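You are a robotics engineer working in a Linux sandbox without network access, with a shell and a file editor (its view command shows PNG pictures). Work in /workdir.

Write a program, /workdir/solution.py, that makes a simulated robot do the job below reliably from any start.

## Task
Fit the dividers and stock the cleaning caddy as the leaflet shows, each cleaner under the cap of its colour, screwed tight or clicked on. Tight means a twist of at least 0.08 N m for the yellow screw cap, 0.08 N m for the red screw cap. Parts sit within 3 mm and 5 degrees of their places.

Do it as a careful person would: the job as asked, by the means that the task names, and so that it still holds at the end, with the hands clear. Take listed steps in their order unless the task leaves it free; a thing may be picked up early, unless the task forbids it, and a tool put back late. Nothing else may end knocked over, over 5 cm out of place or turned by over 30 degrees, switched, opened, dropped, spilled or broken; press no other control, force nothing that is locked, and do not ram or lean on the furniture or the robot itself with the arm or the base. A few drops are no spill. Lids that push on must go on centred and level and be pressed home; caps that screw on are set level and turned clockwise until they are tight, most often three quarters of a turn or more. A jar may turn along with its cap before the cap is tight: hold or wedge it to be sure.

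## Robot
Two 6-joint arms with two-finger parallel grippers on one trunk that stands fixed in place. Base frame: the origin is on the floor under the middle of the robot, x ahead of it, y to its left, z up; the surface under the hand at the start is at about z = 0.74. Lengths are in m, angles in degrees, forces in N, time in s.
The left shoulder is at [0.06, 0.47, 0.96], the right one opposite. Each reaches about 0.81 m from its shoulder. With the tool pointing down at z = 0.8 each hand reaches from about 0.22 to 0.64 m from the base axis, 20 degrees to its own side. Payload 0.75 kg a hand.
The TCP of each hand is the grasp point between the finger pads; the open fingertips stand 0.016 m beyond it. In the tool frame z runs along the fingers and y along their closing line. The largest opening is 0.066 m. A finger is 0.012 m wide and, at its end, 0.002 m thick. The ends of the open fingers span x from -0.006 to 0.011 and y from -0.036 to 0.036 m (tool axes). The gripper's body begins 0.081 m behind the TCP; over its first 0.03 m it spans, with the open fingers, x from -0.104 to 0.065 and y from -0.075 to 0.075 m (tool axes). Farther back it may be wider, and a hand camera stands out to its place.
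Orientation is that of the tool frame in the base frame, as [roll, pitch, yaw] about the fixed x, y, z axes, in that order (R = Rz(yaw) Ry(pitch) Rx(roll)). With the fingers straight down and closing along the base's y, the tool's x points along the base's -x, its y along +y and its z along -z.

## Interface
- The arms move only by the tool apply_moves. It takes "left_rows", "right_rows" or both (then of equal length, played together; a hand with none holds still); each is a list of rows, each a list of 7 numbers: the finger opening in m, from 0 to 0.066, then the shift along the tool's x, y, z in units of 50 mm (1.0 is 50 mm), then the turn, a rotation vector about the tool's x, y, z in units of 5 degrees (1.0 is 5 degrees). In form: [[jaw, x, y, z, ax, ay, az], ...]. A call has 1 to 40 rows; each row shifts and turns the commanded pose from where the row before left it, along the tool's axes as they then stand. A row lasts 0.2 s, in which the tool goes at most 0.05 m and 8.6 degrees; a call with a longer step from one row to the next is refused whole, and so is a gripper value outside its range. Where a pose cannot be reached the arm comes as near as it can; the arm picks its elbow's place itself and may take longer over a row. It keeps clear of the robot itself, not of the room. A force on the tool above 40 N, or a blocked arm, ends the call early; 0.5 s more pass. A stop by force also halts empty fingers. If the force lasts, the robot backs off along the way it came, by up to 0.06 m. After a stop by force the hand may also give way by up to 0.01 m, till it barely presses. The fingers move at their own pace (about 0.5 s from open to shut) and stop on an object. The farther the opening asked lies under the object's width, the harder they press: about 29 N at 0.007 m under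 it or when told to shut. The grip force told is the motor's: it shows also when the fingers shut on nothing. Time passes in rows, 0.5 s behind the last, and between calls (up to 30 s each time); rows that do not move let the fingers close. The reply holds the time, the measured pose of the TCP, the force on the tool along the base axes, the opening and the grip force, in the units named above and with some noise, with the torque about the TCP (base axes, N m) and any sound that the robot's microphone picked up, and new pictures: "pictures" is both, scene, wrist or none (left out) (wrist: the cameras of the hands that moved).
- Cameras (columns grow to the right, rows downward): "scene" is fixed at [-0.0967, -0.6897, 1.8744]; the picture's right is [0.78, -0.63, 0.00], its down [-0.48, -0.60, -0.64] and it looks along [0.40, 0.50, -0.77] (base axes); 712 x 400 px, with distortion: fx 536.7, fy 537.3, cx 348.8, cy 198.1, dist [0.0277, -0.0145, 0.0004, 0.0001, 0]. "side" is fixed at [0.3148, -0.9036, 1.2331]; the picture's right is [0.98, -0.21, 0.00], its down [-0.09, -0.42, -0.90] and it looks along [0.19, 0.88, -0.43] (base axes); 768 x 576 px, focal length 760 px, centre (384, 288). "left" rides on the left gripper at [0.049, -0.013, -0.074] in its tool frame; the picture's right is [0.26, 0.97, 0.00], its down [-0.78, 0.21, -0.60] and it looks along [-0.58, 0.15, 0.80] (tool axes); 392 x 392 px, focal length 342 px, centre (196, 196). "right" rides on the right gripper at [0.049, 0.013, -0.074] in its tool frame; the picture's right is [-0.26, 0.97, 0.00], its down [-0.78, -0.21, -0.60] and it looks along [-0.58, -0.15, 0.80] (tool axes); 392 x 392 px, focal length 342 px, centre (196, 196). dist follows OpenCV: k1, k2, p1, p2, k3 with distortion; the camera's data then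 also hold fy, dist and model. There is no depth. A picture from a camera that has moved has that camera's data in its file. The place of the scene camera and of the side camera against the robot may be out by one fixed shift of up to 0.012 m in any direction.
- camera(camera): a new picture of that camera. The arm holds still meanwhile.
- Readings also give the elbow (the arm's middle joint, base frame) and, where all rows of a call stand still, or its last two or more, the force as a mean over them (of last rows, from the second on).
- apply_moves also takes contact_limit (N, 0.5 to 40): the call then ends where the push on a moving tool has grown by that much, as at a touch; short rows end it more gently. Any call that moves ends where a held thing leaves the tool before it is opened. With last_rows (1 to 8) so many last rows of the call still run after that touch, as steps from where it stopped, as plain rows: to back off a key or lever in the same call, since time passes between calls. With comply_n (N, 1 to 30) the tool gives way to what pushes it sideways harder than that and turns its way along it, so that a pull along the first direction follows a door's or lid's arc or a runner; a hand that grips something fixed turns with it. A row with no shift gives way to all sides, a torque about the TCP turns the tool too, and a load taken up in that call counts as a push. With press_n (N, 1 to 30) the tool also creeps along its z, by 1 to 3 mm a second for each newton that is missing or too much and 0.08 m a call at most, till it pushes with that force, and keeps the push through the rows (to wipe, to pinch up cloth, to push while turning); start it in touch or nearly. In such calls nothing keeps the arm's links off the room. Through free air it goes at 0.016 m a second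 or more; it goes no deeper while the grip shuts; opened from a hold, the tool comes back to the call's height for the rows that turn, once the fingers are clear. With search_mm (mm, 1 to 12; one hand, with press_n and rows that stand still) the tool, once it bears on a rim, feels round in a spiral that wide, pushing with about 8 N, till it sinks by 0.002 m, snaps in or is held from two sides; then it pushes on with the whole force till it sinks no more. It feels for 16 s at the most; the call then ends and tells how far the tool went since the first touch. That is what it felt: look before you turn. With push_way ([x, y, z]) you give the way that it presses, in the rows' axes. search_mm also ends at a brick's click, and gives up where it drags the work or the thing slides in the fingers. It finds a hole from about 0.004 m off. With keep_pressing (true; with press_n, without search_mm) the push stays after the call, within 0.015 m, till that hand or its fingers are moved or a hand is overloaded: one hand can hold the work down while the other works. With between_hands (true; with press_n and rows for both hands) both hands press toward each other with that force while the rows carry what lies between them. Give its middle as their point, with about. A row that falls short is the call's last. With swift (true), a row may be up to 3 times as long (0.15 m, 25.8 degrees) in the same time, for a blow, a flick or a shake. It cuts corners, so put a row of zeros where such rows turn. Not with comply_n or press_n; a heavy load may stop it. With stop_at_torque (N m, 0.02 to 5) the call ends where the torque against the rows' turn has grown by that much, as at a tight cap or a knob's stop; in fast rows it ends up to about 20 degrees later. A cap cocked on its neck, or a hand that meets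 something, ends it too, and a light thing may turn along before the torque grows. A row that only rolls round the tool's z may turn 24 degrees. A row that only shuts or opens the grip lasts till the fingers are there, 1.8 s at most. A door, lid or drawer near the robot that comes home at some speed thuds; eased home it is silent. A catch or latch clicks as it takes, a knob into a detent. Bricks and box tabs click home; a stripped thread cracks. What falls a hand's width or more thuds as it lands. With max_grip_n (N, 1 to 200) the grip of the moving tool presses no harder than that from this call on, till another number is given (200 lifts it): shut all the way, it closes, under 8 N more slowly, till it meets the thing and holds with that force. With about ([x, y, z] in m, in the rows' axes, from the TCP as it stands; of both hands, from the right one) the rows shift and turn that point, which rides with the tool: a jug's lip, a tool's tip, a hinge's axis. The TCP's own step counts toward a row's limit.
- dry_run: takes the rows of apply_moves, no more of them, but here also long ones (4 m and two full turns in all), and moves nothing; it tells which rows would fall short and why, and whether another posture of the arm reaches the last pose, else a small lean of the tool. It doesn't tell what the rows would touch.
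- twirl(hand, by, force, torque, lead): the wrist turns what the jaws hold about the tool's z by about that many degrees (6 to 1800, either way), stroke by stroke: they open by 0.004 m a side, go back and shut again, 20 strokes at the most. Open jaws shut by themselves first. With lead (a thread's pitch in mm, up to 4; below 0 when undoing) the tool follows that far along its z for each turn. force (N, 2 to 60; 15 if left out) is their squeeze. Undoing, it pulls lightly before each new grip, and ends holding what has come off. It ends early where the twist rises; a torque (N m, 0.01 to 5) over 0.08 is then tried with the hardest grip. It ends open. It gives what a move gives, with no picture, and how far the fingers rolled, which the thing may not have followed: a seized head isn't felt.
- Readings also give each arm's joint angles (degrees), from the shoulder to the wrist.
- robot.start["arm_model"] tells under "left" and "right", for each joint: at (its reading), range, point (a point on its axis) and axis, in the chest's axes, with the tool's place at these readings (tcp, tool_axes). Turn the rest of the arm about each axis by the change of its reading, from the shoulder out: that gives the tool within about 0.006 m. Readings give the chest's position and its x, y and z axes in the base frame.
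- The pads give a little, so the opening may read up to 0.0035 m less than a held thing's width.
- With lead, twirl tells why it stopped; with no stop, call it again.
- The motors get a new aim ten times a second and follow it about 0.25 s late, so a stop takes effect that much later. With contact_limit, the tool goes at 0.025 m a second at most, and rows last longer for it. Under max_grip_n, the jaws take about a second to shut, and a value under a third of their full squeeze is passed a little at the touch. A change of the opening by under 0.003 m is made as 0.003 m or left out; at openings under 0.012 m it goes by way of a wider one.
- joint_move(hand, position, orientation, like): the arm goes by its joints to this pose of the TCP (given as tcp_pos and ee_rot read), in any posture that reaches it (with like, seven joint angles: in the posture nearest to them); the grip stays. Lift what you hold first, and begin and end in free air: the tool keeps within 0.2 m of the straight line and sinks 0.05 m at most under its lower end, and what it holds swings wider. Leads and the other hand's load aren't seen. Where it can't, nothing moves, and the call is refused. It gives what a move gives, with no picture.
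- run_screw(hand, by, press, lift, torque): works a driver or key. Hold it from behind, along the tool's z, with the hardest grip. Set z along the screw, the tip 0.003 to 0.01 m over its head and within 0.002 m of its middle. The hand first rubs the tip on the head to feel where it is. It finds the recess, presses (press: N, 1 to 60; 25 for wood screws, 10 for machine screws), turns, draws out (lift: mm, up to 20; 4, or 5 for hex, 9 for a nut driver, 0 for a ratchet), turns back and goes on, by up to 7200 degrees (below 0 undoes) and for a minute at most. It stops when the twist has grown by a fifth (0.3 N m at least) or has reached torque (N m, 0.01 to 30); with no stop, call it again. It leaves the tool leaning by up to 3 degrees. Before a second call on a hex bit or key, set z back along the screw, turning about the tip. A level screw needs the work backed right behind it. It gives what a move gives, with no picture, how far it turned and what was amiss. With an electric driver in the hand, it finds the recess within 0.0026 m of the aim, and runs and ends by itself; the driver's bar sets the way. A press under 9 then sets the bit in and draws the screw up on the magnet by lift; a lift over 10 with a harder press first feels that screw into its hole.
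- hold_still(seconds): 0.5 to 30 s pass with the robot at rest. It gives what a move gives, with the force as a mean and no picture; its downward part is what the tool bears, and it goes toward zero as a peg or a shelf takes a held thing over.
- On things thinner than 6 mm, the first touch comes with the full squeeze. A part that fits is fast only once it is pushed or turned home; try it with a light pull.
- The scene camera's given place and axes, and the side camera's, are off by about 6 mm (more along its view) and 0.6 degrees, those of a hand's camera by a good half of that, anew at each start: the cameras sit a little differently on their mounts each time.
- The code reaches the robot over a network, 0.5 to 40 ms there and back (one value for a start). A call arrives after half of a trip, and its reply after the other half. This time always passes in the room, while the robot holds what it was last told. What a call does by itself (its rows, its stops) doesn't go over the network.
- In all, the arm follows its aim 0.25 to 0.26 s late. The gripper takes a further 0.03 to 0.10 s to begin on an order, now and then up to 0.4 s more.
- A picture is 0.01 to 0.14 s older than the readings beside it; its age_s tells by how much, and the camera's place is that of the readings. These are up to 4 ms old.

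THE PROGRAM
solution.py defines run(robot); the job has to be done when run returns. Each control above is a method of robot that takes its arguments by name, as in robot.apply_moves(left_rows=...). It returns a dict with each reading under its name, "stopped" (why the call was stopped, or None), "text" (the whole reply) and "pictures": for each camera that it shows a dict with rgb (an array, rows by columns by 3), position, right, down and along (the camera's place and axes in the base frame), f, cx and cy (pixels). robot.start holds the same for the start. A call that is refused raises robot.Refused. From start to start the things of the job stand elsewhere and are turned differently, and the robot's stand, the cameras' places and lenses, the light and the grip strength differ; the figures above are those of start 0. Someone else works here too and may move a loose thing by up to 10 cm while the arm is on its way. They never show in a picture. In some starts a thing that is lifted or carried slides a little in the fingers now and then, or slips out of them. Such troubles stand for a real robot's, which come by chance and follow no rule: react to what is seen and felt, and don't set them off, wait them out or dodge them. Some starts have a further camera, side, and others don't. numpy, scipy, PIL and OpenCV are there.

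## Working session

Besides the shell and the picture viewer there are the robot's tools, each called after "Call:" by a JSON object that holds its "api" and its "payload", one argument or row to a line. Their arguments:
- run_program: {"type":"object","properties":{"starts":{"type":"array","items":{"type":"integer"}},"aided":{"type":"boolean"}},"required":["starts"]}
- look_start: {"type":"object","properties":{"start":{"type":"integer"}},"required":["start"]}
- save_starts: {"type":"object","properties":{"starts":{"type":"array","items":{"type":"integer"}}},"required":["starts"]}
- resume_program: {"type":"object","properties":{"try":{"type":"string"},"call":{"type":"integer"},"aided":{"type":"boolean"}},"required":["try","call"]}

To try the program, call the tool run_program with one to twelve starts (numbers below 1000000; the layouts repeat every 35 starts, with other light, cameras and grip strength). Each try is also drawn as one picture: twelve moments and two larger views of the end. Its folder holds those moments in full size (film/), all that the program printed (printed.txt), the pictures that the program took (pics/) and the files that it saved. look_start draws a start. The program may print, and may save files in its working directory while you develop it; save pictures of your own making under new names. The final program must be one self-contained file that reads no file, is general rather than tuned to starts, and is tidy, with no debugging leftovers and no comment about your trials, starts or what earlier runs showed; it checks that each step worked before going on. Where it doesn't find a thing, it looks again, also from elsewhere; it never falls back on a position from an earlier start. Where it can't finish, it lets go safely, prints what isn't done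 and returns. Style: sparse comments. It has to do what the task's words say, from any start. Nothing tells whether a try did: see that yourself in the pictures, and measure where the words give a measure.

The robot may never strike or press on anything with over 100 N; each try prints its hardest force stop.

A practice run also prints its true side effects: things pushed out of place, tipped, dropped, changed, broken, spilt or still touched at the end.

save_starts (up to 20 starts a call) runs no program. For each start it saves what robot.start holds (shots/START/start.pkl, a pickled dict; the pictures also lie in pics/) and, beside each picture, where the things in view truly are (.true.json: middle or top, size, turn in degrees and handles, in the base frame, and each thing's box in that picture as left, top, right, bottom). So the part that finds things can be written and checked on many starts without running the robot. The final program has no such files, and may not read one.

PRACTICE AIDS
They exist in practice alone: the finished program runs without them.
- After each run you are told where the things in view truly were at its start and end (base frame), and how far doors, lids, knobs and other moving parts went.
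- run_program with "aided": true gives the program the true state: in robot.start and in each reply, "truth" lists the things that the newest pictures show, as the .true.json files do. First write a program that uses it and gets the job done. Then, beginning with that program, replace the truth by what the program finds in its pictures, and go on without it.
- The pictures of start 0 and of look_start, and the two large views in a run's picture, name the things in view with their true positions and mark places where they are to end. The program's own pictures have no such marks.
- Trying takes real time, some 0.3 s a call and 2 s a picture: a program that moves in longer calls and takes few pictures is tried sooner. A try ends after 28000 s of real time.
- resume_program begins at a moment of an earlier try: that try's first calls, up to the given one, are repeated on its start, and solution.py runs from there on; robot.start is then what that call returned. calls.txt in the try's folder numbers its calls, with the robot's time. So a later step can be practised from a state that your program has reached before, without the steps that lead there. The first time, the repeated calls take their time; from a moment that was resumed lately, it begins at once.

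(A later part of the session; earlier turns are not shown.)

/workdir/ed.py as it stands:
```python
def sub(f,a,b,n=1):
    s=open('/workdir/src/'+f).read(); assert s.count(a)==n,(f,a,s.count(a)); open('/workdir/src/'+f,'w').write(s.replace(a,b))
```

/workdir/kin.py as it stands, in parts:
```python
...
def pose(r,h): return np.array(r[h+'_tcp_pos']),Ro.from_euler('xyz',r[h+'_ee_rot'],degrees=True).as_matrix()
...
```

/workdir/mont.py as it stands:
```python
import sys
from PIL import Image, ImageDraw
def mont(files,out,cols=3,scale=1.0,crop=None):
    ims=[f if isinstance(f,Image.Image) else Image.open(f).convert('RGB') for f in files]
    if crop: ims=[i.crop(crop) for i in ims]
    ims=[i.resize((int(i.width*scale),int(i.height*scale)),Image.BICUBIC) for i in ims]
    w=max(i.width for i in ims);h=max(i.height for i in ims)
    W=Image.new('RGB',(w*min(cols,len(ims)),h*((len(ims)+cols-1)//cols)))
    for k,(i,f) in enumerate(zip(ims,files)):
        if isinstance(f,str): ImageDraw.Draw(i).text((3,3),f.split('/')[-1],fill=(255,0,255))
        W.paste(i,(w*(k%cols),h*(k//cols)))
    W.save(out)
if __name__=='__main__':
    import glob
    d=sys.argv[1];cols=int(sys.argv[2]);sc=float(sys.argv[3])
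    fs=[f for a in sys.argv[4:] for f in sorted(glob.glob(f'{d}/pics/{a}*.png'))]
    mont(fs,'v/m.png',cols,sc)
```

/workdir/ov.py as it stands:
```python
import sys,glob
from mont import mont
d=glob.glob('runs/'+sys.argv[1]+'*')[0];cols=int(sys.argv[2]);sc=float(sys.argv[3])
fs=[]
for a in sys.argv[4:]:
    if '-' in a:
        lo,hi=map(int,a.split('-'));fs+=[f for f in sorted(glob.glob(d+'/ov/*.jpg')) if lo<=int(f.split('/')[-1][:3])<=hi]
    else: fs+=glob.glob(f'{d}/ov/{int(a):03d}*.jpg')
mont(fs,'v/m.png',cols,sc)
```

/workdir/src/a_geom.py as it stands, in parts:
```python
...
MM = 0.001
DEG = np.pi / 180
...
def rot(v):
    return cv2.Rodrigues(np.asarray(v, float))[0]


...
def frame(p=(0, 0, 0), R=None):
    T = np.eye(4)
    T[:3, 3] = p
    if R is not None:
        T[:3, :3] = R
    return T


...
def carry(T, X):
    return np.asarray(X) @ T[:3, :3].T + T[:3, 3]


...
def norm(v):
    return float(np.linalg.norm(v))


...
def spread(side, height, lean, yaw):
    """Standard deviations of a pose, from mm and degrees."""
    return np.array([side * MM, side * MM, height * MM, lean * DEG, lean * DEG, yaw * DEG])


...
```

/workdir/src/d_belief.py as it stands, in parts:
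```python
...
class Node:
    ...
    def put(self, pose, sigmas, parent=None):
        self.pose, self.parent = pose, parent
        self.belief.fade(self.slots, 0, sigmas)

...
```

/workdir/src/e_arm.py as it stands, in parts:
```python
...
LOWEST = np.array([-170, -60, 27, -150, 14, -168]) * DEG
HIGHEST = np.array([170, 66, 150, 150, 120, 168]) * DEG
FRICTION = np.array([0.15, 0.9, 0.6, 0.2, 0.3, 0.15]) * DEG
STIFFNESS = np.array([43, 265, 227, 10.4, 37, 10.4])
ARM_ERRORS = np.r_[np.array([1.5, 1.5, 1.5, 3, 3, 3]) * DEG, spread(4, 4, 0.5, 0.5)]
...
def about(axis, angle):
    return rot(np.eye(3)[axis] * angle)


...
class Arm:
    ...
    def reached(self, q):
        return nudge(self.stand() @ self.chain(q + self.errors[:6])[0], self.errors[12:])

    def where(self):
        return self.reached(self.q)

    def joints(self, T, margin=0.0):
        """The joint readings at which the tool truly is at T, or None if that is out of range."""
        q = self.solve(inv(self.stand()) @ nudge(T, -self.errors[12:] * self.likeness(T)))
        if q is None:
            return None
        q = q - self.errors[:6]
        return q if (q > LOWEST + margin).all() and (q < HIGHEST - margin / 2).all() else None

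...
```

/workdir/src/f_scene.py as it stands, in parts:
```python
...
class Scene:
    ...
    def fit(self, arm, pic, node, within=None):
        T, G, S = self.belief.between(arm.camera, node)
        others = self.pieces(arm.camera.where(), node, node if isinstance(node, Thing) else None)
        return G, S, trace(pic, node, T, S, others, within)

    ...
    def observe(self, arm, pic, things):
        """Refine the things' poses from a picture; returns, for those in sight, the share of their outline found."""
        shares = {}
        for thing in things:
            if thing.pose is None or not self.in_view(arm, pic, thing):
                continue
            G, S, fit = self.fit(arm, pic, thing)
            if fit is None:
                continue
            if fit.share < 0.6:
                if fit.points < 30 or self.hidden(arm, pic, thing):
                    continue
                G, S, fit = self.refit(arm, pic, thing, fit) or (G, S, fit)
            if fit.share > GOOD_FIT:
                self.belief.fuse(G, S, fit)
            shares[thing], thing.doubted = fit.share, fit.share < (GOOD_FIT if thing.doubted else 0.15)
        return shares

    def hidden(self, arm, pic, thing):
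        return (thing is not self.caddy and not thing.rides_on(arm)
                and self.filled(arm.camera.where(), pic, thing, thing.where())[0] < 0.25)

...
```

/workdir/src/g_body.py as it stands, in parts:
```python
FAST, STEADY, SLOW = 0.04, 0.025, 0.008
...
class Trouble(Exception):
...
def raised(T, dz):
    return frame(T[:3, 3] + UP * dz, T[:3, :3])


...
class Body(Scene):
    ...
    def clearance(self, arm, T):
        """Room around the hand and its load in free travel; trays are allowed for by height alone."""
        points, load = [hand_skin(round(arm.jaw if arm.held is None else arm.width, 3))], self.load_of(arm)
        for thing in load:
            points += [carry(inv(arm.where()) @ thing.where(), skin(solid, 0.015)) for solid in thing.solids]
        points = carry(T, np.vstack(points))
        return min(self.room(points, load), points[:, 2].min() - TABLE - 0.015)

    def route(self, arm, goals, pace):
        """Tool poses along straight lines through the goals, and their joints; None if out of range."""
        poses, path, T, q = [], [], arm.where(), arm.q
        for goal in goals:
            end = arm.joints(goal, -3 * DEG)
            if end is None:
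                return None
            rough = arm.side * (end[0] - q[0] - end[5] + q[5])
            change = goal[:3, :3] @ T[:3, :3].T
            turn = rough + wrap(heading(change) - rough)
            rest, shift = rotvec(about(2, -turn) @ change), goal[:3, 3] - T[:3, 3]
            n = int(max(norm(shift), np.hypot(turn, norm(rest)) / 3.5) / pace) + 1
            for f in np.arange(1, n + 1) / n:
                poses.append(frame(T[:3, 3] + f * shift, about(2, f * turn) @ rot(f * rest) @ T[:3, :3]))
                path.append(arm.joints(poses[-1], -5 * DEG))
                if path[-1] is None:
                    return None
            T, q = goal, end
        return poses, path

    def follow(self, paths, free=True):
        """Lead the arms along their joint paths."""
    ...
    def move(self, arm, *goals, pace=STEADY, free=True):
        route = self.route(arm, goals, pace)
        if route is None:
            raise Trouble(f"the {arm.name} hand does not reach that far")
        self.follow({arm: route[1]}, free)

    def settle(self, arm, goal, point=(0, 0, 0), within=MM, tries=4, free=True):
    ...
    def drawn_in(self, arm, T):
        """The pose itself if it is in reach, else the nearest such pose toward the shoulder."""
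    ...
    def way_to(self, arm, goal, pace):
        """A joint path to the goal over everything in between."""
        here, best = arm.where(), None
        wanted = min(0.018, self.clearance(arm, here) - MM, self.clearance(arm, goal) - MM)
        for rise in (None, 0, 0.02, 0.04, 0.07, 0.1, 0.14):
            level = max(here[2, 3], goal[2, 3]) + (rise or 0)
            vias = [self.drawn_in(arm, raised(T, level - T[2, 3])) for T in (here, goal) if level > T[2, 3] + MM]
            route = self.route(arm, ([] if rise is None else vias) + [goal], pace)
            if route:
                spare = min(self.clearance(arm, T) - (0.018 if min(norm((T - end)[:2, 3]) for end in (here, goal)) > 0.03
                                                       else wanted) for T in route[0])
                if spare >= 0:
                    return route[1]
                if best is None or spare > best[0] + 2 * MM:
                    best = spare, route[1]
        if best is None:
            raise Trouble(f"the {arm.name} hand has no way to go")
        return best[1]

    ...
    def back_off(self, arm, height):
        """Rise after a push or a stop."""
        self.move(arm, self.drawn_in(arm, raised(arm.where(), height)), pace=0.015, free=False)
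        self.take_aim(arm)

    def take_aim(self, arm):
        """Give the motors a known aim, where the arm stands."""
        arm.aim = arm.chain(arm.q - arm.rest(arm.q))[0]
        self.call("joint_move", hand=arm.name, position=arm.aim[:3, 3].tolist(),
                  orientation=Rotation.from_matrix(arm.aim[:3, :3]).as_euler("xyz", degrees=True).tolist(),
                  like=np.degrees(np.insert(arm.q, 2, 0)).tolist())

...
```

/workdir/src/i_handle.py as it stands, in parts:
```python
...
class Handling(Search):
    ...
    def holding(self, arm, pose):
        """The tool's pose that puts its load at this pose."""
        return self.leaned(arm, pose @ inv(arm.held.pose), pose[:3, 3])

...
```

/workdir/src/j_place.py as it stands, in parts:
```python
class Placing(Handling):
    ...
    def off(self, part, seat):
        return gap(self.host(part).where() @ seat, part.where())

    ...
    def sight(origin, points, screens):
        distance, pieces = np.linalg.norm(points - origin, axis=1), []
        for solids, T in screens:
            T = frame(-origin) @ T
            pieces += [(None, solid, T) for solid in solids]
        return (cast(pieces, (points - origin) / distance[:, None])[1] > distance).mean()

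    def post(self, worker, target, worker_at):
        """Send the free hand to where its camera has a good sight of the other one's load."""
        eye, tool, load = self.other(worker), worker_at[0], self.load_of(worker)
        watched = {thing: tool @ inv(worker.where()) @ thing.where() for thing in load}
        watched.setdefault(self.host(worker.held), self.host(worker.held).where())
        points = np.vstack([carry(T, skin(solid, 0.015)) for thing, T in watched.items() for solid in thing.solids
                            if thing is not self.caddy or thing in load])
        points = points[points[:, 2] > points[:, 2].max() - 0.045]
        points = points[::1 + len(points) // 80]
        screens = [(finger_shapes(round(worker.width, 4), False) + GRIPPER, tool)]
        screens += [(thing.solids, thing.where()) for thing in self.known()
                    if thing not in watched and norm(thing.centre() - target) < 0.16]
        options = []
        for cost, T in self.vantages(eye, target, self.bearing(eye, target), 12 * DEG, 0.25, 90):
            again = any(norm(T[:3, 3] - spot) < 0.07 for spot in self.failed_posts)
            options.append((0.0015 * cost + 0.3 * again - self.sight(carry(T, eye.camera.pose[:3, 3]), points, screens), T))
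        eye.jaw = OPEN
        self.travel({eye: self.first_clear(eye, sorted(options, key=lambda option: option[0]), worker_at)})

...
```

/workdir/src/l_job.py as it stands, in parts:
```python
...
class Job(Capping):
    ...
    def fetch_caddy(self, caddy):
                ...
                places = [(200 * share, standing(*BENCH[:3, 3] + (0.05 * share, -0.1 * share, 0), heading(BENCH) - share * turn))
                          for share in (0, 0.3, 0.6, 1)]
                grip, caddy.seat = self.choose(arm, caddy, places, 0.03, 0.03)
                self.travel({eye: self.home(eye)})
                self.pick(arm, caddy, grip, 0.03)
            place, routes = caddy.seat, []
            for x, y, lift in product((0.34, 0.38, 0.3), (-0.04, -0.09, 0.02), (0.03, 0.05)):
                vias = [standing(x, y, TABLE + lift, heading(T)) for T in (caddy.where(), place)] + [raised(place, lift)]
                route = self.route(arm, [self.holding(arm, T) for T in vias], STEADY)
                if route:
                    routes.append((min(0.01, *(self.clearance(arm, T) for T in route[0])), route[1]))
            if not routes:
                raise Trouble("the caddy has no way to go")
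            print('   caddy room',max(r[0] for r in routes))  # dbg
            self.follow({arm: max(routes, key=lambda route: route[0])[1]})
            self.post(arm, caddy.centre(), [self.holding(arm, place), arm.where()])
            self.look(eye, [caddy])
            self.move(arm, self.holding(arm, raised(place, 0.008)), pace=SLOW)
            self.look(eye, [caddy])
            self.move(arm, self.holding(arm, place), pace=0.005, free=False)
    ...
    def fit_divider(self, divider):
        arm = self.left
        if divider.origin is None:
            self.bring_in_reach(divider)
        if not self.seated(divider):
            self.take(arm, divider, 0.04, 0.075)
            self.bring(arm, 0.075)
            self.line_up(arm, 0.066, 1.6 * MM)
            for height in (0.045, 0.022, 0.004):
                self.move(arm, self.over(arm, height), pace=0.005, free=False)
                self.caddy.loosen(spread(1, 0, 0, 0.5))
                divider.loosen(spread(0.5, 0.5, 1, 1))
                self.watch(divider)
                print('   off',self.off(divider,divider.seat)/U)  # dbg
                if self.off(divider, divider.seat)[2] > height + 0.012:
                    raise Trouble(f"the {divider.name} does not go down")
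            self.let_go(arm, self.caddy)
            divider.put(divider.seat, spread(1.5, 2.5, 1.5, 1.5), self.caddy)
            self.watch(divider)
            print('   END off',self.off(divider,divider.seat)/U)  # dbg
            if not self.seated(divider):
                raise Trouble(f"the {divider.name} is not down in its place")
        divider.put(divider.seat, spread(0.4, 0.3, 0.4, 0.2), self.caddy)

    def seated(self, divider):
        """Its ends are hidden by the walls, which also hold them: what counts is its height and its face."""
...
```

```bash
cd /workdir && f=runs/025_start25/printed.txt; awk '/^=== fetch_caddy/{p=1} /^=== fit_divider long/{p=0} p' $f | sed 's/ sag .*//' | cut -c1-200
```

```text
=== fetch_caddy caddy True call 33 t 56.0
[34] 59s 11  l [0.6461, 0.2264, 0.8425] w0.0661 g0.0 F[-7.0, 1.7, 0.2]  
   [35] left sees short_divi:0.71 long_divid:0.65 short_divi:0.60 blue_can:0.72 purple_sha:0.79 green_cap:0.86
[36] 61s 3  l [0.6391, 0.2227, 0.8218] w0.0201 g0.1 F[1.1, -0.1, 1.1]  
        miss [ -0.30   3.23  -4.92   0.82  -0.03  -0.02]
[37] 62s 3  l [0.6372, 0.2226, 0.7934] w0.0201 g0.1 F[-7.8, 2.9, 0.7]  
        miss [ -2.37   3.21  -6.44   1.00   0.56  -0.26]
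[38] 64s 5  l [0.642, 0.2213, 0.8009] w0.0201 g0.1 F[-1.8, 0.1, 1.6]  
        miss [  2.48   1.84   1.03   0.50  -0.77  -0.29]
[39] 65s 4  l [0.6399, 0.2222, 0.7989] w0.0201 g0.1 F[0.9, -0.1, 1.5]  
        miss [  0.36   2.75  -0.96   0.66  -0.36  -0.14]
[40] 68s 14  l [0.579, 0.2262, 0.799] w0.0122 g1.0 F[8.5, -1.1, -3.6]  
        miss [  3.95   6.97  -0.49   0.69  -0.58   0.50]
[41] 70s 1  l [0.5773, 0.2225, 0.799] w0.0262 g0.0 F[5.4, -1.3, -2.1]  
[42] 71s 4  l [0.5782, 0.2249, 0.8492] w0.0262 g0.0 F[1.0, 0.2, -2.4]  
        miss [  1.37   2.42   0.17   0.70  -0.56  -0.04]
[43] 72s joint_move  l [0.5771, 0.2242, 0.8485] w0.0262 g0.0 F[3.6, -0.5, 0.8]  
[44] 74s 10  l [0.4782, 0.2075, 0.9923] w0.0262 g0.0 F[-4.0, 2.6, -1.6]  
   [45] left sees long_divid:0.95 short_divi:0.82 short_divi:0.76 yellow_cap:0.00 orange_cap:0.00 purple_cap:0.02
[46] 76s 4  l [0.3568, 0.2091, 1.0232] w0.0262 g0.0 F[4.3, -3.0, 0.7]  
   [47] left sees caddy:0.80 long_divid:1.00 short_divi:0.92 blue_cap:0.03 green_cap:0.96
[48] 77s 3  l [0.4318, 0.2609, 1.0215] w0.0262 g0.0 F[-5.2, 3.0, -1.0]  
   [49] left sees long_divid:0.98 short_divi:0.85 short_divi:0.91 yellow_cap:0.66 orange_cap:0.71 purple_cap:1.00
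grip long divider [ 55.00   0.00  45.00] cost 22 [174.99  29.96  95.31]
[50] 80s 10  l [0.661, 0.2431, 0.8367] w0.0661 g0.1 F[-7.0, 1.0, 0.4]  
   [51] left sees long_divid:0.73 short_divi:0.62 short_divi:0.83 blue_can:0.64 purple_sha:0.74
[52] 82s 2  l [0.6639, 0.238, 0.8256] w0.0201 g0.1 F[-7.9, 1.9, -0.2]  
        miss [ -0.66  -2.18  -0.22  -0.11   0.02  -0.13]
[53] 83s 4  l [0.6628, 0.2404, 0.7949] w0.0201 g0.0 F[-1.8, 0.0, 1.1]  
        miss [ -2.03   0.21  -4.01  -0.22   0.54  -0.05]
[54] 85s 5  l [0.6665, 0.2398, 0.799] w0.0201 g0.1 F[2.1, -0.3, 0.4]  
        miss [  1.72  -0.44   0.11  -0.16  -0.66   0.05]
[55] 86s 1  l [0.6604, 0.2409, 0.7934] w0.0087 g0.1 F[10.2, -1.9, -2.3]  
        miss [ -2.01   1.03  -5.31   0.08   0.96   0.17]
[56] 86s 1  l [0.6601, 0.241, 0.7937] w0.0019 g27.9 F[10.7, -2.4, -0.4]  
[57] 88s 3  l [0.6597, 0.2405, 0.8352] w0.0019 g27.6 F[1.3, 0.1, -3.1]  
        miss [  0.00  -0.57   1.48  -0.08  -0.09   0.05]
[58] 93s 24  r [0.2807, -0.1182, 0.8839] w0.0661 g0.0 F[1.5, 2.7, -1.2]  
[59] 98s 20  l [0.2975, 0.0824, 0.868] w0.0019 g27.7 F[-0.8, 1.3, -0.3]  
   [60] left sees caddy:0.91 long_divid:1.00
   [61] right sees caddy:0.84 long_divid:0.60 orange_cap:1.00
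   off [  0.34   1.42   7.57   0.97  -0.06   0.29]
[62] 99s 2  l [0.2987, 0.0826, 0.8596] w0.0019 g28.1 F[0.2, -0.8, 1.1]  
        miss [  0.82   0.38   0.60  -0.01  -0.08   0.23]
   [63] left sees caddy:0.94 long_divid:1.00
   [64] right sees caddy:0.91 long_divid:0.61 orange_cap:1.00
   off [  1.76   0.56   0.58  -0.11  -0.17   0.40]
[65] 101s 5  l [0.2979, 0.0831, 0.8395] w0.0019 g28.2 F[0.2, 1.8, 2.7]  
        miss [  0.04   1.31   1.29  -0.06   0.03   0.19]
   [66] left sees caddy:0.95 long_divid:1.00
   [67] right sees caddy:0.89 long_divid:0.58 orange_cap:1.00
   off [  0.24   1.42  48.47  -2.28   0.12   0.62]
[68] 103s 5  l [0.3021, 0.0787, 0.82] w0.0019 g28.0 F[-2.5, 3.1, 3.1]  
        miss [  3.98  -1.36   4.56  -0.90  -0.68   0.34]
   [69] left sees long_divid:0.73
   [70] right sees caddy:0.88 long_divid:0.26 orange_cap:1.00
   off [  5.47  -1.85  27.78  -4.09   0.62   1.54]
[71] 105s 5  l [0.3033, 0.0757, 0.8059] w0.0019 g28.0 F[-1.7, 4.1, 2.7]  
        miss [  6.06  -1.71   5.61  -1.02  -0.71   0.74]
   refit long divider 0.48 -> 0.91 [ 12.44   5.72   6.56  -6.75   6.09   9.77]
   [72] left sees long_divid:0.91
   refit long divider 0.11 -> 0.64 [  3.49   5.51  -3.55   4.61  -4.60  13.06]
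   [73] right sees caddy:0.88 long_divid:0.64 orange_cap:1.00
   off [ 18.87  -7.73  18.83 -10.52  -3.42  -7.00]
trouble: the long divider does not go down
      TRUE long divider [0.299, 0.015, 0.803] yaw=-92.0 tilt=17 foot_top_z=[0.746, 0.859]
[75] 107s 5  l [0.3036, 0.0744, 0.8719] w0.0019 g27.5 F[-0.4, 0.5, -4.9]  
        miss [  1.08  -1.97   5.72  -0.78  -0.68  -0.13]
[76] 108s joint_move  l [0.3037, 0.0743, 0.872] w0.0019 g28.3 F[0.6, 0.2, -1.7]  
[77] 109s 1  r [0.2799, -0.1185, 0.8838] w0.0661 g0.0 F[3.2, 2.9, -1.6]  
[78] 110s 3  r [0.2804, -0.1197, 0.9163] w0.0661 g0.0 F[-0.1, 0.4, -2.9]  
        miss [ -0.59  -1.27   3.15   0.30  -0.33   0.40]
[79] 111s joint_move  r [0.2787, -0.1224, 0.9126] w0.0661 g0.1 F[0.8, 1.4, 0.6]  
[80] 111s 1  r [0.2786, -0.1225, 0.9123] w0.0661 g0.1 F[0.9, 1.4, 0.2]  
[81] 113s 7  r [0.2053, -0.0872, 1.0153] w0.0661 g0.1 F[-2.3, -5.0, -2.3]  
   refit long divider 0.46 -> 0.94 [  8.63  -3.70  -0.81   7.23   2.13  -4.35]
   [82] right sees caddy:0.64 long_divid:0.94 short_divi:0.86 yellow_cap:1.00 blue_cap:0.97 green_cap:0.96 purple_cap:0.97 red_cap:0.95
[83] 116s 10  r [0.3546, -0.1173, 0.8574] w0.0661 g0.1 F[-2.6, -2.6, 0.9]  
[84] 118s 5  l [0.2888, 0.0655, 0.881] w0.0019 g28.5 F[-1.5, 3.4, -0.5]  
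   [85] left sees caddy:1.00 long_divid:1.00
   [86] right sees caddy:1.00 long_divid:0.99
   off [ -4.78 -16.27  24.77  -1.45  -2.51  -0.01]
[87] 120s 4  l [0.2946, 0.0817, 0.8552] w0.0019 g28.1 F[-0.9, 0.2, 1.5]  
        miss [ -1.25   1.26  -2.71   0.27   0.10  -0.29]
[88] 121s 4  l [0.2957, 0.0812, 0.8571] w0.0019 g28.2 F[-0.5, -0.5, 0.3]  
        miss [ -0.13   0.75  -0.80   0.25  -0.00   0.04]
   [89] left sees caddy:1.00 long_divid:0.99
   [90] right sees caddy:1.00 long_divid:0.96
   off [  0.16   0.88  -1.35   0.23  -0.03   0.12]
[91] 122s 4  l [0.296, 0.0814, 0.8362] w0.0019 g27.9 F[0.1, -0.7, 1.2]  
        miss [  0.10   0.93  -0.86   0.42  -0.04   0.10]
   [92] left sees caddy:1.00 long_divid:0.98
   [93] right sees caddy:0.94 long_divid:0.98
   off [ -0.01   0.86  44.15   0.25  -0.09   0.05]
[94] 124s 5  l [0.2957, 0.0815, 0.814] w0.0019 g28.0 F[0.2, 0.2, 1.1]  
        miss [ -0.50   0.88  -0.03   0.23  -0.01  -0.12]
   [95] left sees long_divid:1.00
   [96] right sees caddy:0.85 long_divid:1.00
   off [ -1.00   0.93  21.47   0.14  -0.01   0.02]
[97] 126s 4  l [0.2957, 0.0816, 0.7954] w0.0019 g28.1 F[-0.1, -0.3, 1.5]  
        miss [ -1.02   1.24  -0.96   0.29   0.22  -0.10]
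   [98] left sees long_divid:0.64
   [99] right sees caddy:0.83 long_divid:0.98
   off [ -0.96   0.67   2.60   0.28   0.09  -0.01]
[100] 127s 1  l [0.2956, 0.0818, 0.7941] w0.0129 g0.0 F[-0.8, 1.6, 1.8]  
[101] 129s 4  l [0.2967, 0.0804, 0.8474] w0.0129 g0.0 F[-0.6, 0.2, -1.6]  
        miss [  1.74  -1.34   3.42  -0.04  -0.19   0.09]
[102] 130s 1  l [0.2969, 0.0804, 0.8486] w0.0657 g0.1 F[0.6, -1.3, -2.6]  
   refit long divider 0.59 -> 0.98 [  4.18   0.46   0.60  -1.61   3.35   3.50]
   [103] left sees caddy:0.57 long_divid:0.98 blue_can:0.64
   refit long divider 0.56 -> 0.97 [  3.92   0.25   3.12  -2.04   2.16   4.01]
   [104] right sees caddy:0.81 long_divid:0.97
   END off [ -0.67   1.66  -0.61  -0.02  -0.09   0.27]
```

```bash
cd /workdir && python3 ov.py 025 3 0.9 63 64 67 69 70 73 89 90 93
```

```text
(no output)
```

View /workdir/v/m.png

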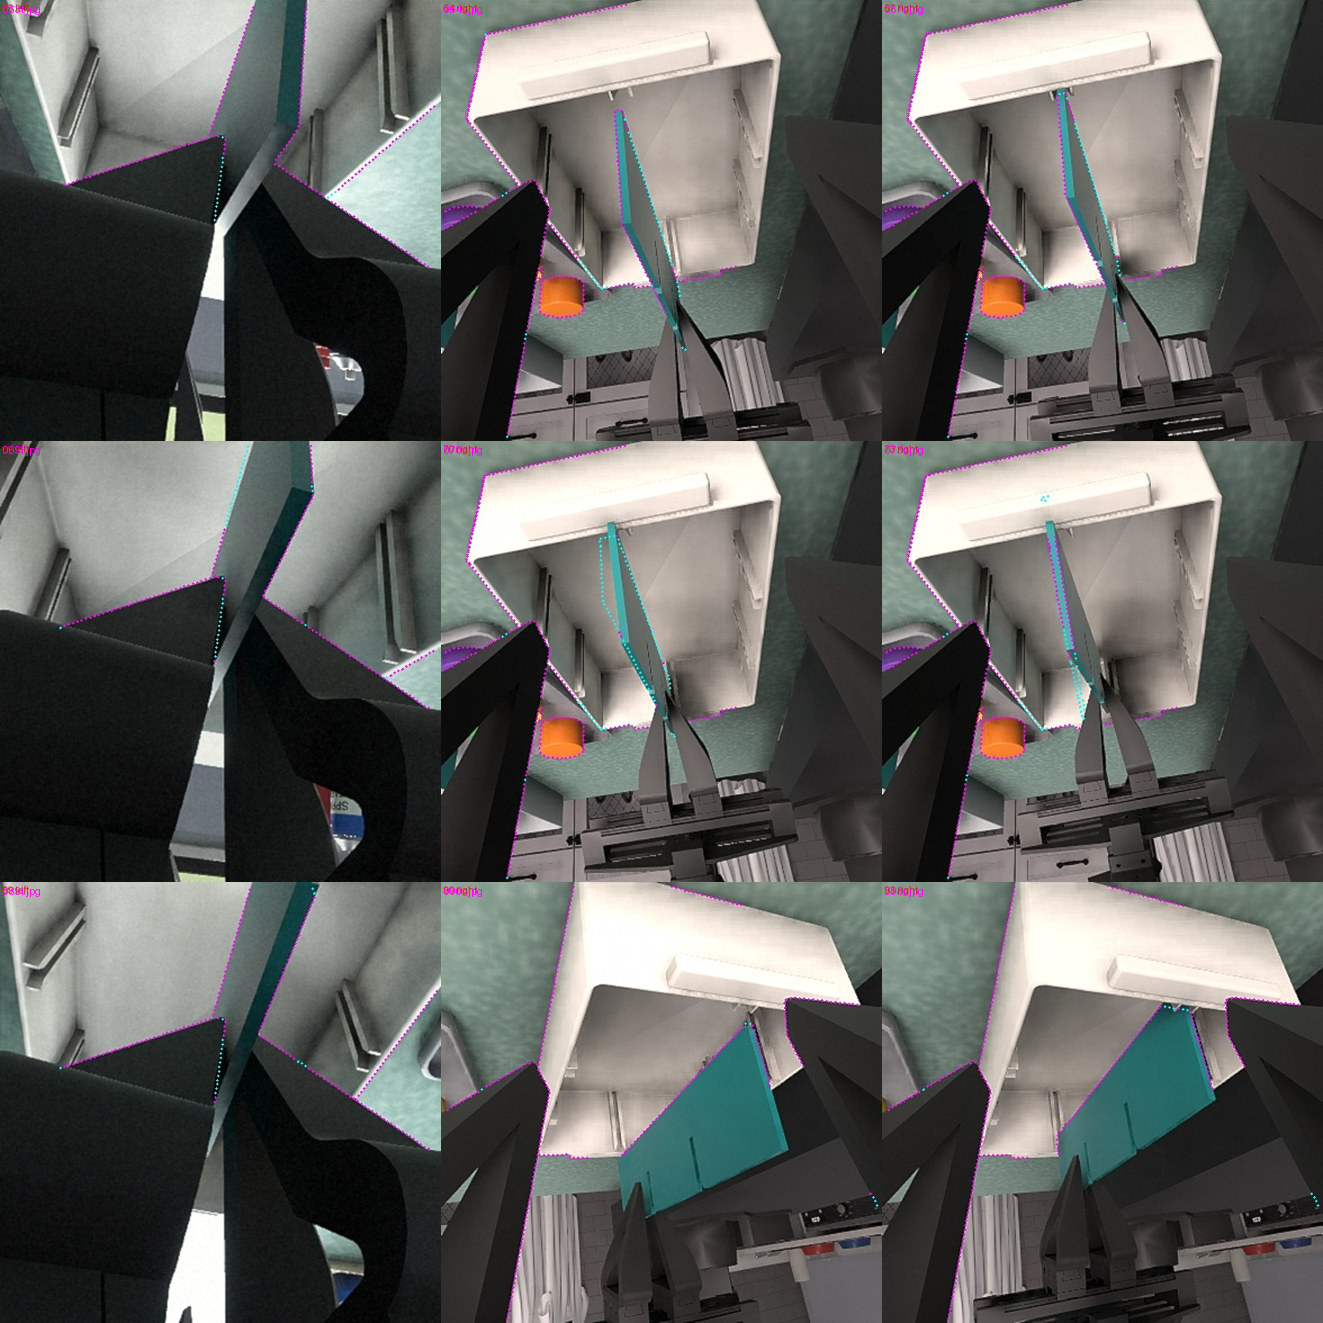

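```bash
cd /workdir && f=runs/025_start25/printed.txt; awk '/^=== fit_divider long/{p=1} /^=== fit_divider short divider 2/{p=0} p' $f | grep -E "sees|refit long|off|trouble|TRUE" | sed 's/ [a-z]*_cap:[0-9.]*//g; s/ blue_can.*//' | cut -c1-130 | awk 'NR<34 || NR>48' | head -80
```

```text
   [106] left sees short_divi:0.85 short_divi:0.44
   [116] left sees short_divi:0.97 long_divid:0.91
   refit long divider 0.53 -> 0.98 [-13.09   3.16   2.34  -3.02  -4.79 -12.77]
   [117] right sees caddy:0.88 short_divi:0.98 long_divid:0.98
   off [ -2.39  -3.61   9.73  -0.21  -0.15  -0.43]
   [119] left sees short_divi:0.84 long_divid:0.50
   [120] right sees caddy:0.91 short_divi:0.98 long_divid:0.98
   off [  0.30   0.13  -1.68  -0.03   0.03  -0.06]
   [122] left sees short_divi:0.93 long_divid:0.39
   [123] right sees caddy:0.94 short_divi:0.91 long_divid:0.97
   off [  0.05  -0.08  45.50  -0.39  -0.04   0.18]
   refit long divider 0.03 -> 0.74 [ -5.73   6.15   8.01  -2.08   2.04   0.40]
   [125] left sees long_divid:0.74
   [126] right sees caddy:0.93 short_divi:0.72
   off [ -0.37  -0.05  22.07  -0.21  -0.07   0.01]
   [128] left sees short_divi:0.78 long_divid:0.64
   refit long divider 0.41 -> 0.83 [-11.44   2.98   1.14  -1.28  -2.36  -2.16]
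   [129] right sees caddy:0.72 short_divi:0.87 long_divid:0.83
   off [  3.22  -0.19   5.64  -0.13  -0.24   0.14]
   refit long divider 0.38 -> 0.89 [ -0.74   4.91  14.64 -13.04  -3.74  -3.46]
   [133] left sees short_divi:0.74 long_divid:0.89
   [134] right sees caddy:0.69 short_divi:0.98 long_divid:0.69
   END off [  3.12  -0.28   0.50   0.36   0.09   0.12]
   [136] left sees short_divi:0.93
   [144] left sees short_divi:0.89
   [146] left sees caddy:0.98 short_divi:0.73
   [148] left sees short_divi:0.83
   [156] left sees short_divi:0.93 long_divid:0.95 short_divi:0.67
   [157] right sees caddy:0.60 short_divi:0.71 long_divid:0.78 short_divi:0.74
   off [ -1.91  -0.00  10.30  -0.21  -0.31  -0.37]
   [159] left sees short_divi:0.94 long_divid:0.93 short_divi:0.61
   [160] right sees caddy:0.57 short_divi:0.83 long_divid:0.77 short_divi:0.74
   off [  2.37  -1.07   1.38  -0.31  -0.29  -0.02]
   [182] right sees caddy:0.66 long_divid:0.86 short_divi:0.89 short_divi:0.98
   [185] left sees short_divi:0.84 long_divid:0.77 short_divi:0.62
   [186] right sees caddy:0.94 short_divi:0.98 long_divid:0.70 short_divi:0.71
   off [ -0.16  -1.37  11.84   0.26  -0.11   0.04]
   [189] left sees short_divi:0.92 long_divid:0.78 short_divi:0.60
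   [190] right sees caddy:0.97 short_divi:0.98 long_divid:0.61 short_divi:0.71
   off [ -0.12   0.16  -0.25   0.16   0.06   0.07]
   [192] left sees short_divi:0.81 long_divid:0.77 short_divi:0.74
   refit long divider 0.51 -> 0.93 [ -5.84   1.05   0.45  -0.72  -3.33  -5.50]
   [193] right sees caddy:0.96 short_divi:0.90 long_divid:0.93 short_divi:0.65
   off [ -0.49   0.02  44.02   0.26   0.07   0.06]
   refit long divider 0.52 -> 0.68 [ -1.73   0.88   1.52  -2.94   3.14   0.03]
   [195] left sees long_divid:0.68 short_divi:0.93
   [196] right sees caddy:0.93 short_divi:0.86 long_divid:0.77 short_divi:0.65
   off [ -1.26   0.15  22.44   0.34   0.37   0.09]
   [198] left sees caddy:0.81 long_divid:0.15
   [199] right sees caddy:0.96 short_divi:0.72 long_divid:0.77 short_divi:0.61
   off [ -2.62   0.50   3.58  -0.43   0.26   0.55]
   [203] left sees long_divid:0.70
   [204] right sees caddy:0.97 short_divi:0.98 long_divid:0.79 short_divi:0.53
   END off [  3.10   0.49  -0.37  -0.11  -0.16   0.17]
```

```bash
cd /workdir && python3 ov.py 025 3 0.9 117 122 125 129 133 134 159 160 198; f=runs/025_start25/printed.txt; awk '/^\[161\]/{p=1} /^\[17[0-9]\]/{p=0} p' $f | cut -c1-200 | sed 's/ sag .*//'
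```

```text
[161] 202s 1  l [0.3156, 0.0586, 0.8616] w0.0019 g28.2 F[1.8, -1.8, -1.2]  
        miss [ -1.03   1.93  -3.45   0.51   0.16   0.21]
[162] 203s 5  l [0.3164, 0.0572, 0.8643] w0.0019 g27.9 F[-0.4, -0.3, 0.6]  
        miss [ -0.24   0.49  -0.78   0.18   0.21   0.03]
   [163] left sees short_divi:0.96 long_divid:0.92 short_divi:0.66
   [164] right sees caddy:0.57 short_divi:0.95 long_divid:0.73 short_divi:0.74 yellow_cap:1.00 blue_cap:1.00 orange_cap:1.00 green_cap:1.00
   off [ -0.21   0.33  -0.64   0.15   0.13   0.08]
[165] 205s 5  l [0.3165, 0.057, 0.8431] w0.0019 g28.3 F[0.2, -0.6, 1.3]  
        miss [ -0.07   0.38  -0.93   0.15   0.09  -0.09]
   [166] left sees short_divi:0.73 long_divid:0.77 short_divi:0.63
   [167] right sees caddy:0.57 short_divi:0.81 long_divid:0.67 yellow_cap:1.00 orange_cap:1.00 green_cap:1.00
   off [  0.17   0.25  44.01   0.06   0.24   0.31]
[168] 207s 5  l [0.3155, 0.0568, 0.8204] w0.0019 g27.9 F[1.2, -0.1, 0.8]  
        miss [ -0.73   0.30  -0.66  -0.14   0.02   0.04]
   [169] left sees short_divi:0.95 long_divid:0.98
   refit long divider 0.30 -> 0.79 [ -2.59   1.48   1.69   1.09   1.05  -0.10]
   [170] right sees caddy:0.63 long_divid:0.79 short_divi:0.67 yellow_cap:1.00 orange_cap:1.00 green_cap:1.00
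   off [  2.52   1.83  22.23  -0.15   0.35  -0.46]
```

View /workdir/v/m.png

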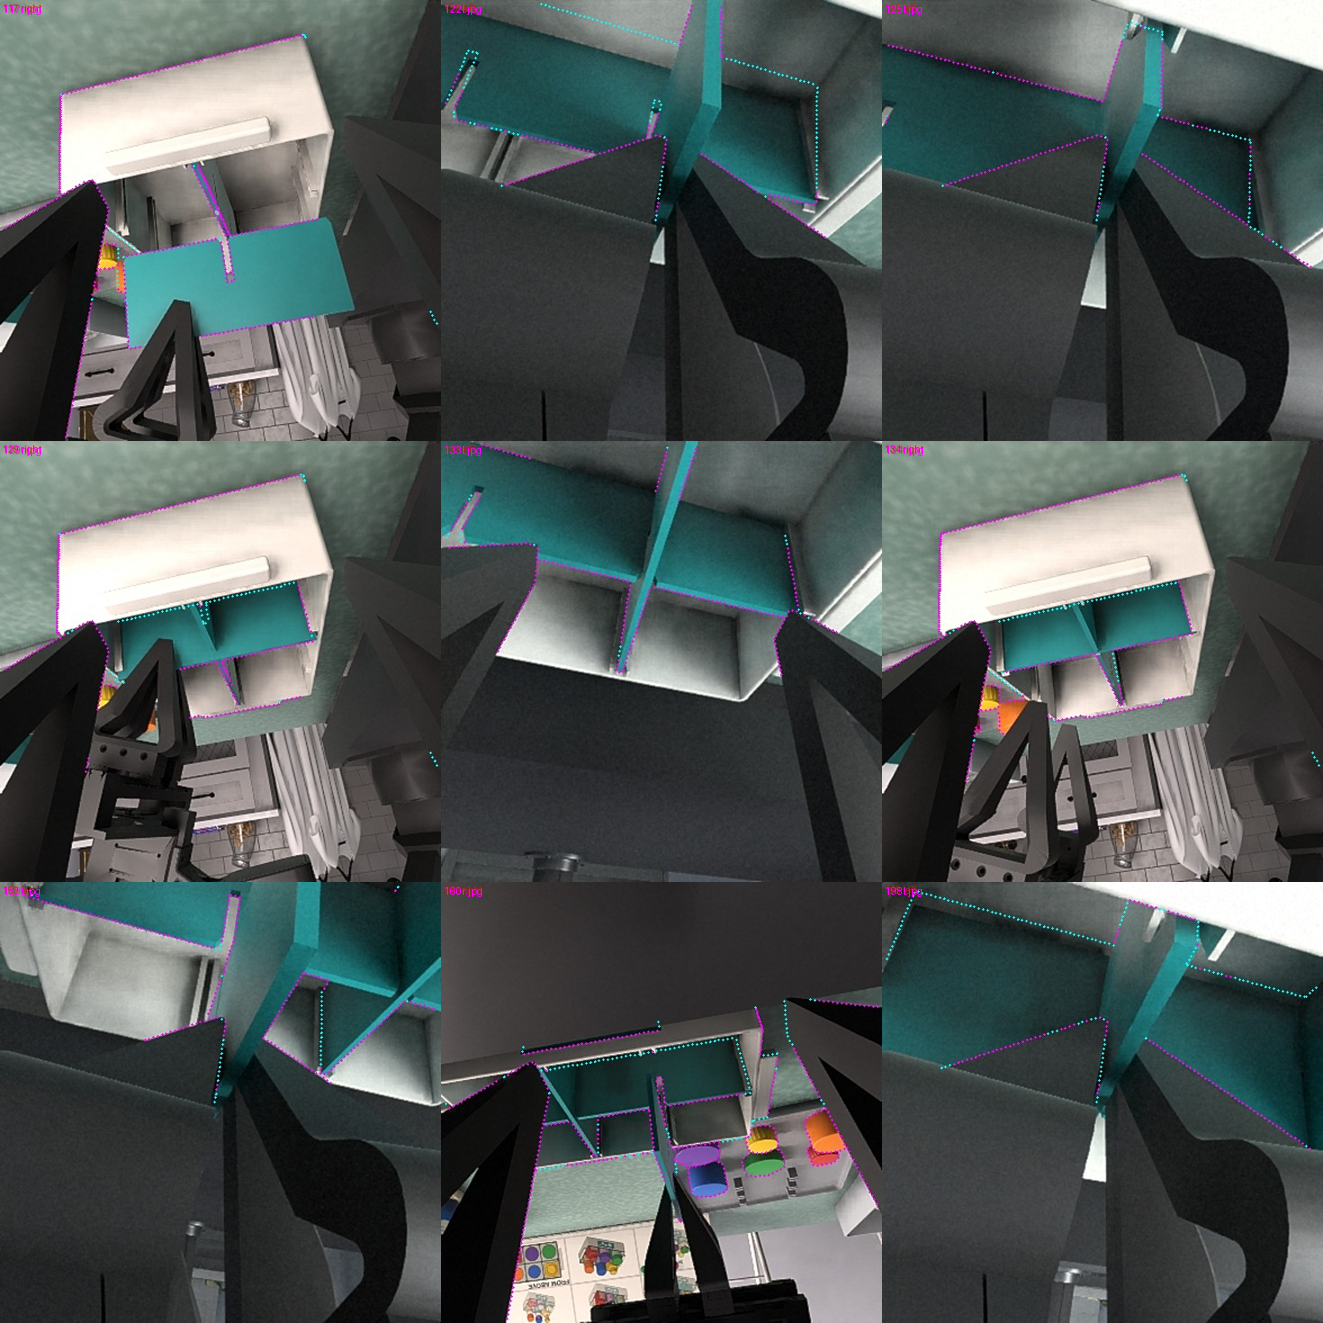

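```bash
cd /workdir && python3 - <<'E'
from ed import sub
sub('g_body.py','''        """Tool poses along straight lines through the goals, and their joints; None if out of range."""
        poses, path, T, q = [], [], arm.where(), arm.q
        for goal in goals:
            end = arm.joints(goal, -3 * DEG)
            if end is None:
                return None
''','''        """A joint path through the goals, along straight lines where the joints allow; None if out of range."""
        path, T, q = [], arm.where(), arm.q
        for goal in goals:
            end = arm.joints(goal, -3 * DEG)
            if end is None:
                return None
''')
sub('g_body.py','''            for f in np.arange(1, n + 1) / n:
                poses.append(frame(T[:3, 3] + f * shift, about(2, f * turn) @ rot(f * rest) @ T[:3, :3]))
                path.append(arm.joints(poses[-1], -5 * DEG))
                if path[-1] is None:
                    return None
            T, q = goal, end
        return poses, path
''','''            line = [arm.joints(frame(T[:3, 3] + f * shift, about(2, f * turn) @ rot(f * rest) @ T[:3, :3]), -5 * DEG)
                    for f in np.arange(1, n + 1) / n]
            if any(step is None for step in line) or np.abs(np.diff([q] + line, axis=0)).max() > 25 * DEG:
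                line = list(np.linspace(q, end, int(norm((end - q) * LEVERS) / pace) + 2)[1:])
            path, T, q = path + line, goal, end
        return path
''')
sub('e_arm.py','''STIFFNESS =''','''LEVERS = np.array([0.55, 0.55, 0.4, 0.25, 0.25, 0.25])
STIFFNESS =''')
sub('g_body.py','''        route = self.route(arm, goals, pace)
        if route is None:
            raise Trouble(f"the {arm.name} hand does not reach that far")
        self.follow({arm: route[1]}, free)
''','''        path = self.route(arm, goals, pace)
        if path is None:
            raise Trouble(f"the {arm.name} hand does not reach that far")
        self.follow({arm: path}, free)
''')
sub('g_body.py','''            route = self.route(arm, ([] if rise is None else vias) + [goal], pace)
            if route:
''','''            path = self.route(arm, ([] if rise is None else vias) + [goal], pace)
            if path:
''')
sub('g_body.py','''                                                       else wanted) for T in route[0])
                if spare >= 0:
                    return route[1]
                if best is None or spare > best[0] + 2 * MM:
                    best = spare, route[1]
''','''                                                       else wanted) for T in map(arm.reached, path))
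                if spare >= 0:
                    return path
                if best is None or spare > best[0] + 2 * MM:
                    best = spare, path
''')
sub('g_body.py','''        self.move(arm, self.drawn_in(arm, raised(arm.where(), height)), pace=0.015, free=False)
        self.take_aim(arm)
''','''        goal = self.drawn_in(arm, raised(arm.where(), height))
        if arm.joints(goal, -3 * DEG) is None:
            goal = arm.reached(np.clip(arm.q - (0, height / LEVERS[1], 0, 0, 0, 0), LOWEST, HIGHEST))
        self.move(arm, goal, pace=0.015, free=False)
        self.take_aim(arm)
''')
sub('l_job.py','''                route = self.route(arm, [self.holding(arm, T) for T in vias], STEADY)
                if route:
                    routes.append((min(0.01, *(self.clearance(arm, T) for T in route[0])), route[1]))
''','''                path = self.route(arm, [self.holding(arm, T) for T in vias], STEADY)
                if path:
                    routes.append((min(0.01, *(self.clearance(arm, arm.reached(q)) for q in path)), path))
''')
sub('j_place.py','''            again = any(norm(T[:3, 3] - spot) < 0.07 for spot in self.failed_posts)
            options.append((0.0015 * cost + 0.3 * again - self.sight(carry(T, eye.camera.pose[:3, 3]), points, screens), T))
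''','''            lens, again = carry(T, eye.camera.pose[:3, 3]), any(norm(T[:3, 3] - spot) < 0.07 for spot in self.failed_posts)
            face = abs(watched[worker.held][:3, 1] @ (lens - target)) / norm(lens - target)
            edge_on = max(0, 0.5 - face) if worker.held in self.dividers else 0
            options.append((0.0015 * cost + 0.3 * again + edge_on - self.sight(lens, points, screens), T))
''')
sub('f_scene.py','''            if fit.share < 0.6:
                if fit.points < 30 or self.hidden(arm, pic, thing):
''','''            if fit.share < 0.6:
                if fit.points < 30 or (thing.fast and thing in self.dividers) or self.hidden(arm, pic, thing):
''')
sub('l_job.py','''        divider.put(divider.seat, spread(0.4, 0.3, 0.4, 0.2), self.caddy)
''','''        divider.put(divider.seat, spread(0.4, 0.3, 0.4, 0.2), self.caddy)
        divider.fast = True
''')
sub('l_job.py','''                if self.off(divider, divider.seat)[2] > height + 0.012:
''','''                off = self.off(divider, divider.seat)
                if off[2] > height + 0.01 or norm(off[3:5]) > 3.5 * DEG:
''')
E
grep -n "route\[" src/*.py; python3 build.py devrun.py x1.py
```

```text
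src/l_job.py:39:            self.follow({arm: max(routes, key=lambda route: route[0])[1]})
2014 lines
```

Call:
{"api": "run_program", "payload": {
  "starts": [27],
  "aided": true
}}

```text
start 27: the program ran to its end; ended at 1256 s after 847 calls; force stops 0; side effects: none; picture: runs/026_start27/film.png
truly, at the start (base frame, m): cleaning caddy middle [0.504, -0.113, 0.771], turned 165.0 degrees; long divider middle [0.718, 0.17, 0.772], turned -90.0 degrees; short divider middle [0.678, 0.17, 0.772], turned -90.0 degrees; short divider middle [0.638, 0.17, 0.772], turned -90.0 degrees; yellow bottle middle [0.535, -0.449, 0.8], turned -92.0 degrees; blue can middle [0.539, -0.289, 0.807], turned -92.0 degrees; orange can middle [0.633, -0.371, 0.807], turned -92.0 degrees; green shaker middle [0.631, -0.451, 0.792], turned -92.0 degrees; purple shaker middle [0.635, -0.291, 0.792], turned -92.0 degrees; red bottle middle [0.537, -0.369, 0.8], turned -92.0 degrees; yellow screw cap middle [0.466, 0.334, 0.749], turned -10.0 degrees; blue spray cap middle [0.576, 0.092, 0.76], turned -90.0 degrees; orange spray cap middle [0.498, 0.209, 0.76], turned -173.0 degrees; green shaker lid middle [0.576, 0.17, 0.751], turned -90.0 degrees; purple shaker lid middle [0.498, 0.092, 0.751], turned -90.0 degrees; red screw cap middle [0.576, 0.248, 0.753], turned -90.0 degrees
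truly, at the end (base frame, m): cleaning caddy middle [0.298, 0.014, 0.771], turned -90.0 degrees; long divider middle [0.299, 0.014, 0.772], turned -90.0 degrees; short divider middle [0.298, -0.021, 0.772], turned 180.0 degrees; short divider middle [0.298, 0.049, 0.772], turned 180.0 degrees; yellow bottle middle [0.333, 0.082, 0.8], turned -90.0 degrees; blue can middle [0.332, 0.015, 0.807], turned -95.0 degrees; orange can middle [0.332, -0.055, 0.807], turned -92.0 degrees; green shaker middle [0.263, 0.084, 0.792], turned -92.0 degrees; purple shaker middle [0.263, 0.015, 0.792], turned -92.0 degrees; red bottle middle [0.265, -0.055, 0.8], turned -92.0 degrees; yellow screw cap middle [0.333, 0.082, 0.852], turned -14.0 degrees; blue spray cap middle [0.332, 0.015, 0.86], turned -90.0 degrees; orange spray cap middle [0.332, -0.055, 0.86], turned 172.0 degrees; green shaker lid middle [0.263, 0.084, 0.838], turned -90.0 degrees; purple shaker lid middle [0.263, 0.015, 0.838], turned -76.0 degrees; red screw cap middle [0.265, -0.055, 0.852], turned -14.0 degrees
1, 0.9852] w0.0654 g0.0 F[2.6, -4.5, 0.1]  
   [837] left sees caddy:0.79 yellow_cap:1.00 blue_cap:1.00 orange_cap:0.44 green_cap:0.97 purple_cap:0.94 red_cap:1.00 yellow_bot:0.75 blue_can:0.82 green_shak:0.71 red_bottle:0.90
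[838] 1247s 15  l [0.2949, 0.3302, 1.0051] w0.0654 g0.0 F[2.6, -1.3, 1.0]  
[839] 1249s 7  r [0.277, -0.1084, 0.9809] w0.0657 g0.1 F[-2.3, -3.8, -0.6]  
   [840] right sees caddy:0.60 yellow_cap:0.95 blue_cap:1.00 orange_cap:0.88 green_cap:0.97 purple_cap:0.91 yellow_bot:0.80 blue_can:0.67 red_bottle:0.98
[841] 1252s 9  r [0.2156, -0.0346, 0.9805] w0.0657 g0.1 F[-1.6, -4.7, -0.8]  
   [842] right sees caddy:0.47 yellow_cap:0.95 blue_cap:0.97 orange_cap:0.93 green_cap:1.00 purple_cap:0.98 yellow_bot:1.00 red_bottle:0.76
   END off yellow bottle [  0.35  -1.07   0.71   0.03  -0.23   0.48]
   END off blue can [ -0.88   0.69   0.33  -0.19  -0.07   0.00]
   END off orange can [ -0.90  -0.08  -0.06  -0.38   0.01   0.00]
   END off green shaker [ -1.08   0.92  -0.09  -0.02  -0.10  -0.00]
   END off purple shaker [ -0.48   0.64   0.12  -0.03  -0.15  -0.00]
   END off red bottle [  0.46   0.14   0.50  -0.12   0.15  -1.67]
=== inspect caddy True call 842 t 1252.1
[843] 1253s 1  l [0.2955, 0.3301, 1.0015] w0.0654 g0.0 F[-1.5, 1.8, -1.9]  
[844] 1255s 8  r [0.2911, -0.3356, 1.0058] w0.0657 g0.1 F[3.2, 0.7, 0.8]  
JUDGE caddy [0.298, 0.014, 0.771] -90.0 est [  0.30   0.02   0.77] -89.90710475763323
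JUDGE  long divider       [  0.00   1.00  32.00] yaw 0 tilt 0 foot 4
JUDGE  short divider      [ 35.00   0.00  32.00] yaw -90 tilt 0 foot 4
JUDGE  short divider      [-35.00   0.00  32.00] yaw -90 tilt 0 foot 4
JUDGE  yellow bottle      [-68.00  35.00  60.00] yaw 0 tilt 0 foot 4
JUDGE  blue can           [ -1.00  34.00  67.00] yaw -5 tilt 0 foot 4
JUDGE  orange can         [ 69.00  34.00  67.00] yaw -2 tilt 0 foot 4
JUDGE  green shaker       [-70.00 -35.00  52.00] yaw -2 tilt 0 foot 4
JUDGE  purple shaker      [ -1.00 -35.00  52.00] yaw -2 tilt 0 foot 4
JUDGE  red bottle         [ 69.00 -33.00  60.00] yaw -2 tilt 0 foot 4
JUDGE  yellow screw cap   [-68.00  35.00 112.00] yaw 76 tilt 0 foot 102
JUDGE  blue spray cap     [ -1.00  34.00 120.00] yaw 0 tilt 0 foot 104
JUDGE  orange spray cap   [ 69.00  34.00 120.00] yaw -98 tilt 0 foot 104
JUDGE  green shaker lid   [-70.00 -35.00  98.00] yaw 0 tilt 0 foot 90
JUDGE  purple shaker lid  [ -1.00 -35.00  98.00] yaw 14 tilt 0 foot 90
JUDGE  red screw cap      [ 69.00 -33.00 112.00] yaw 76 tilt 0 foot 102
UNDONE []
```

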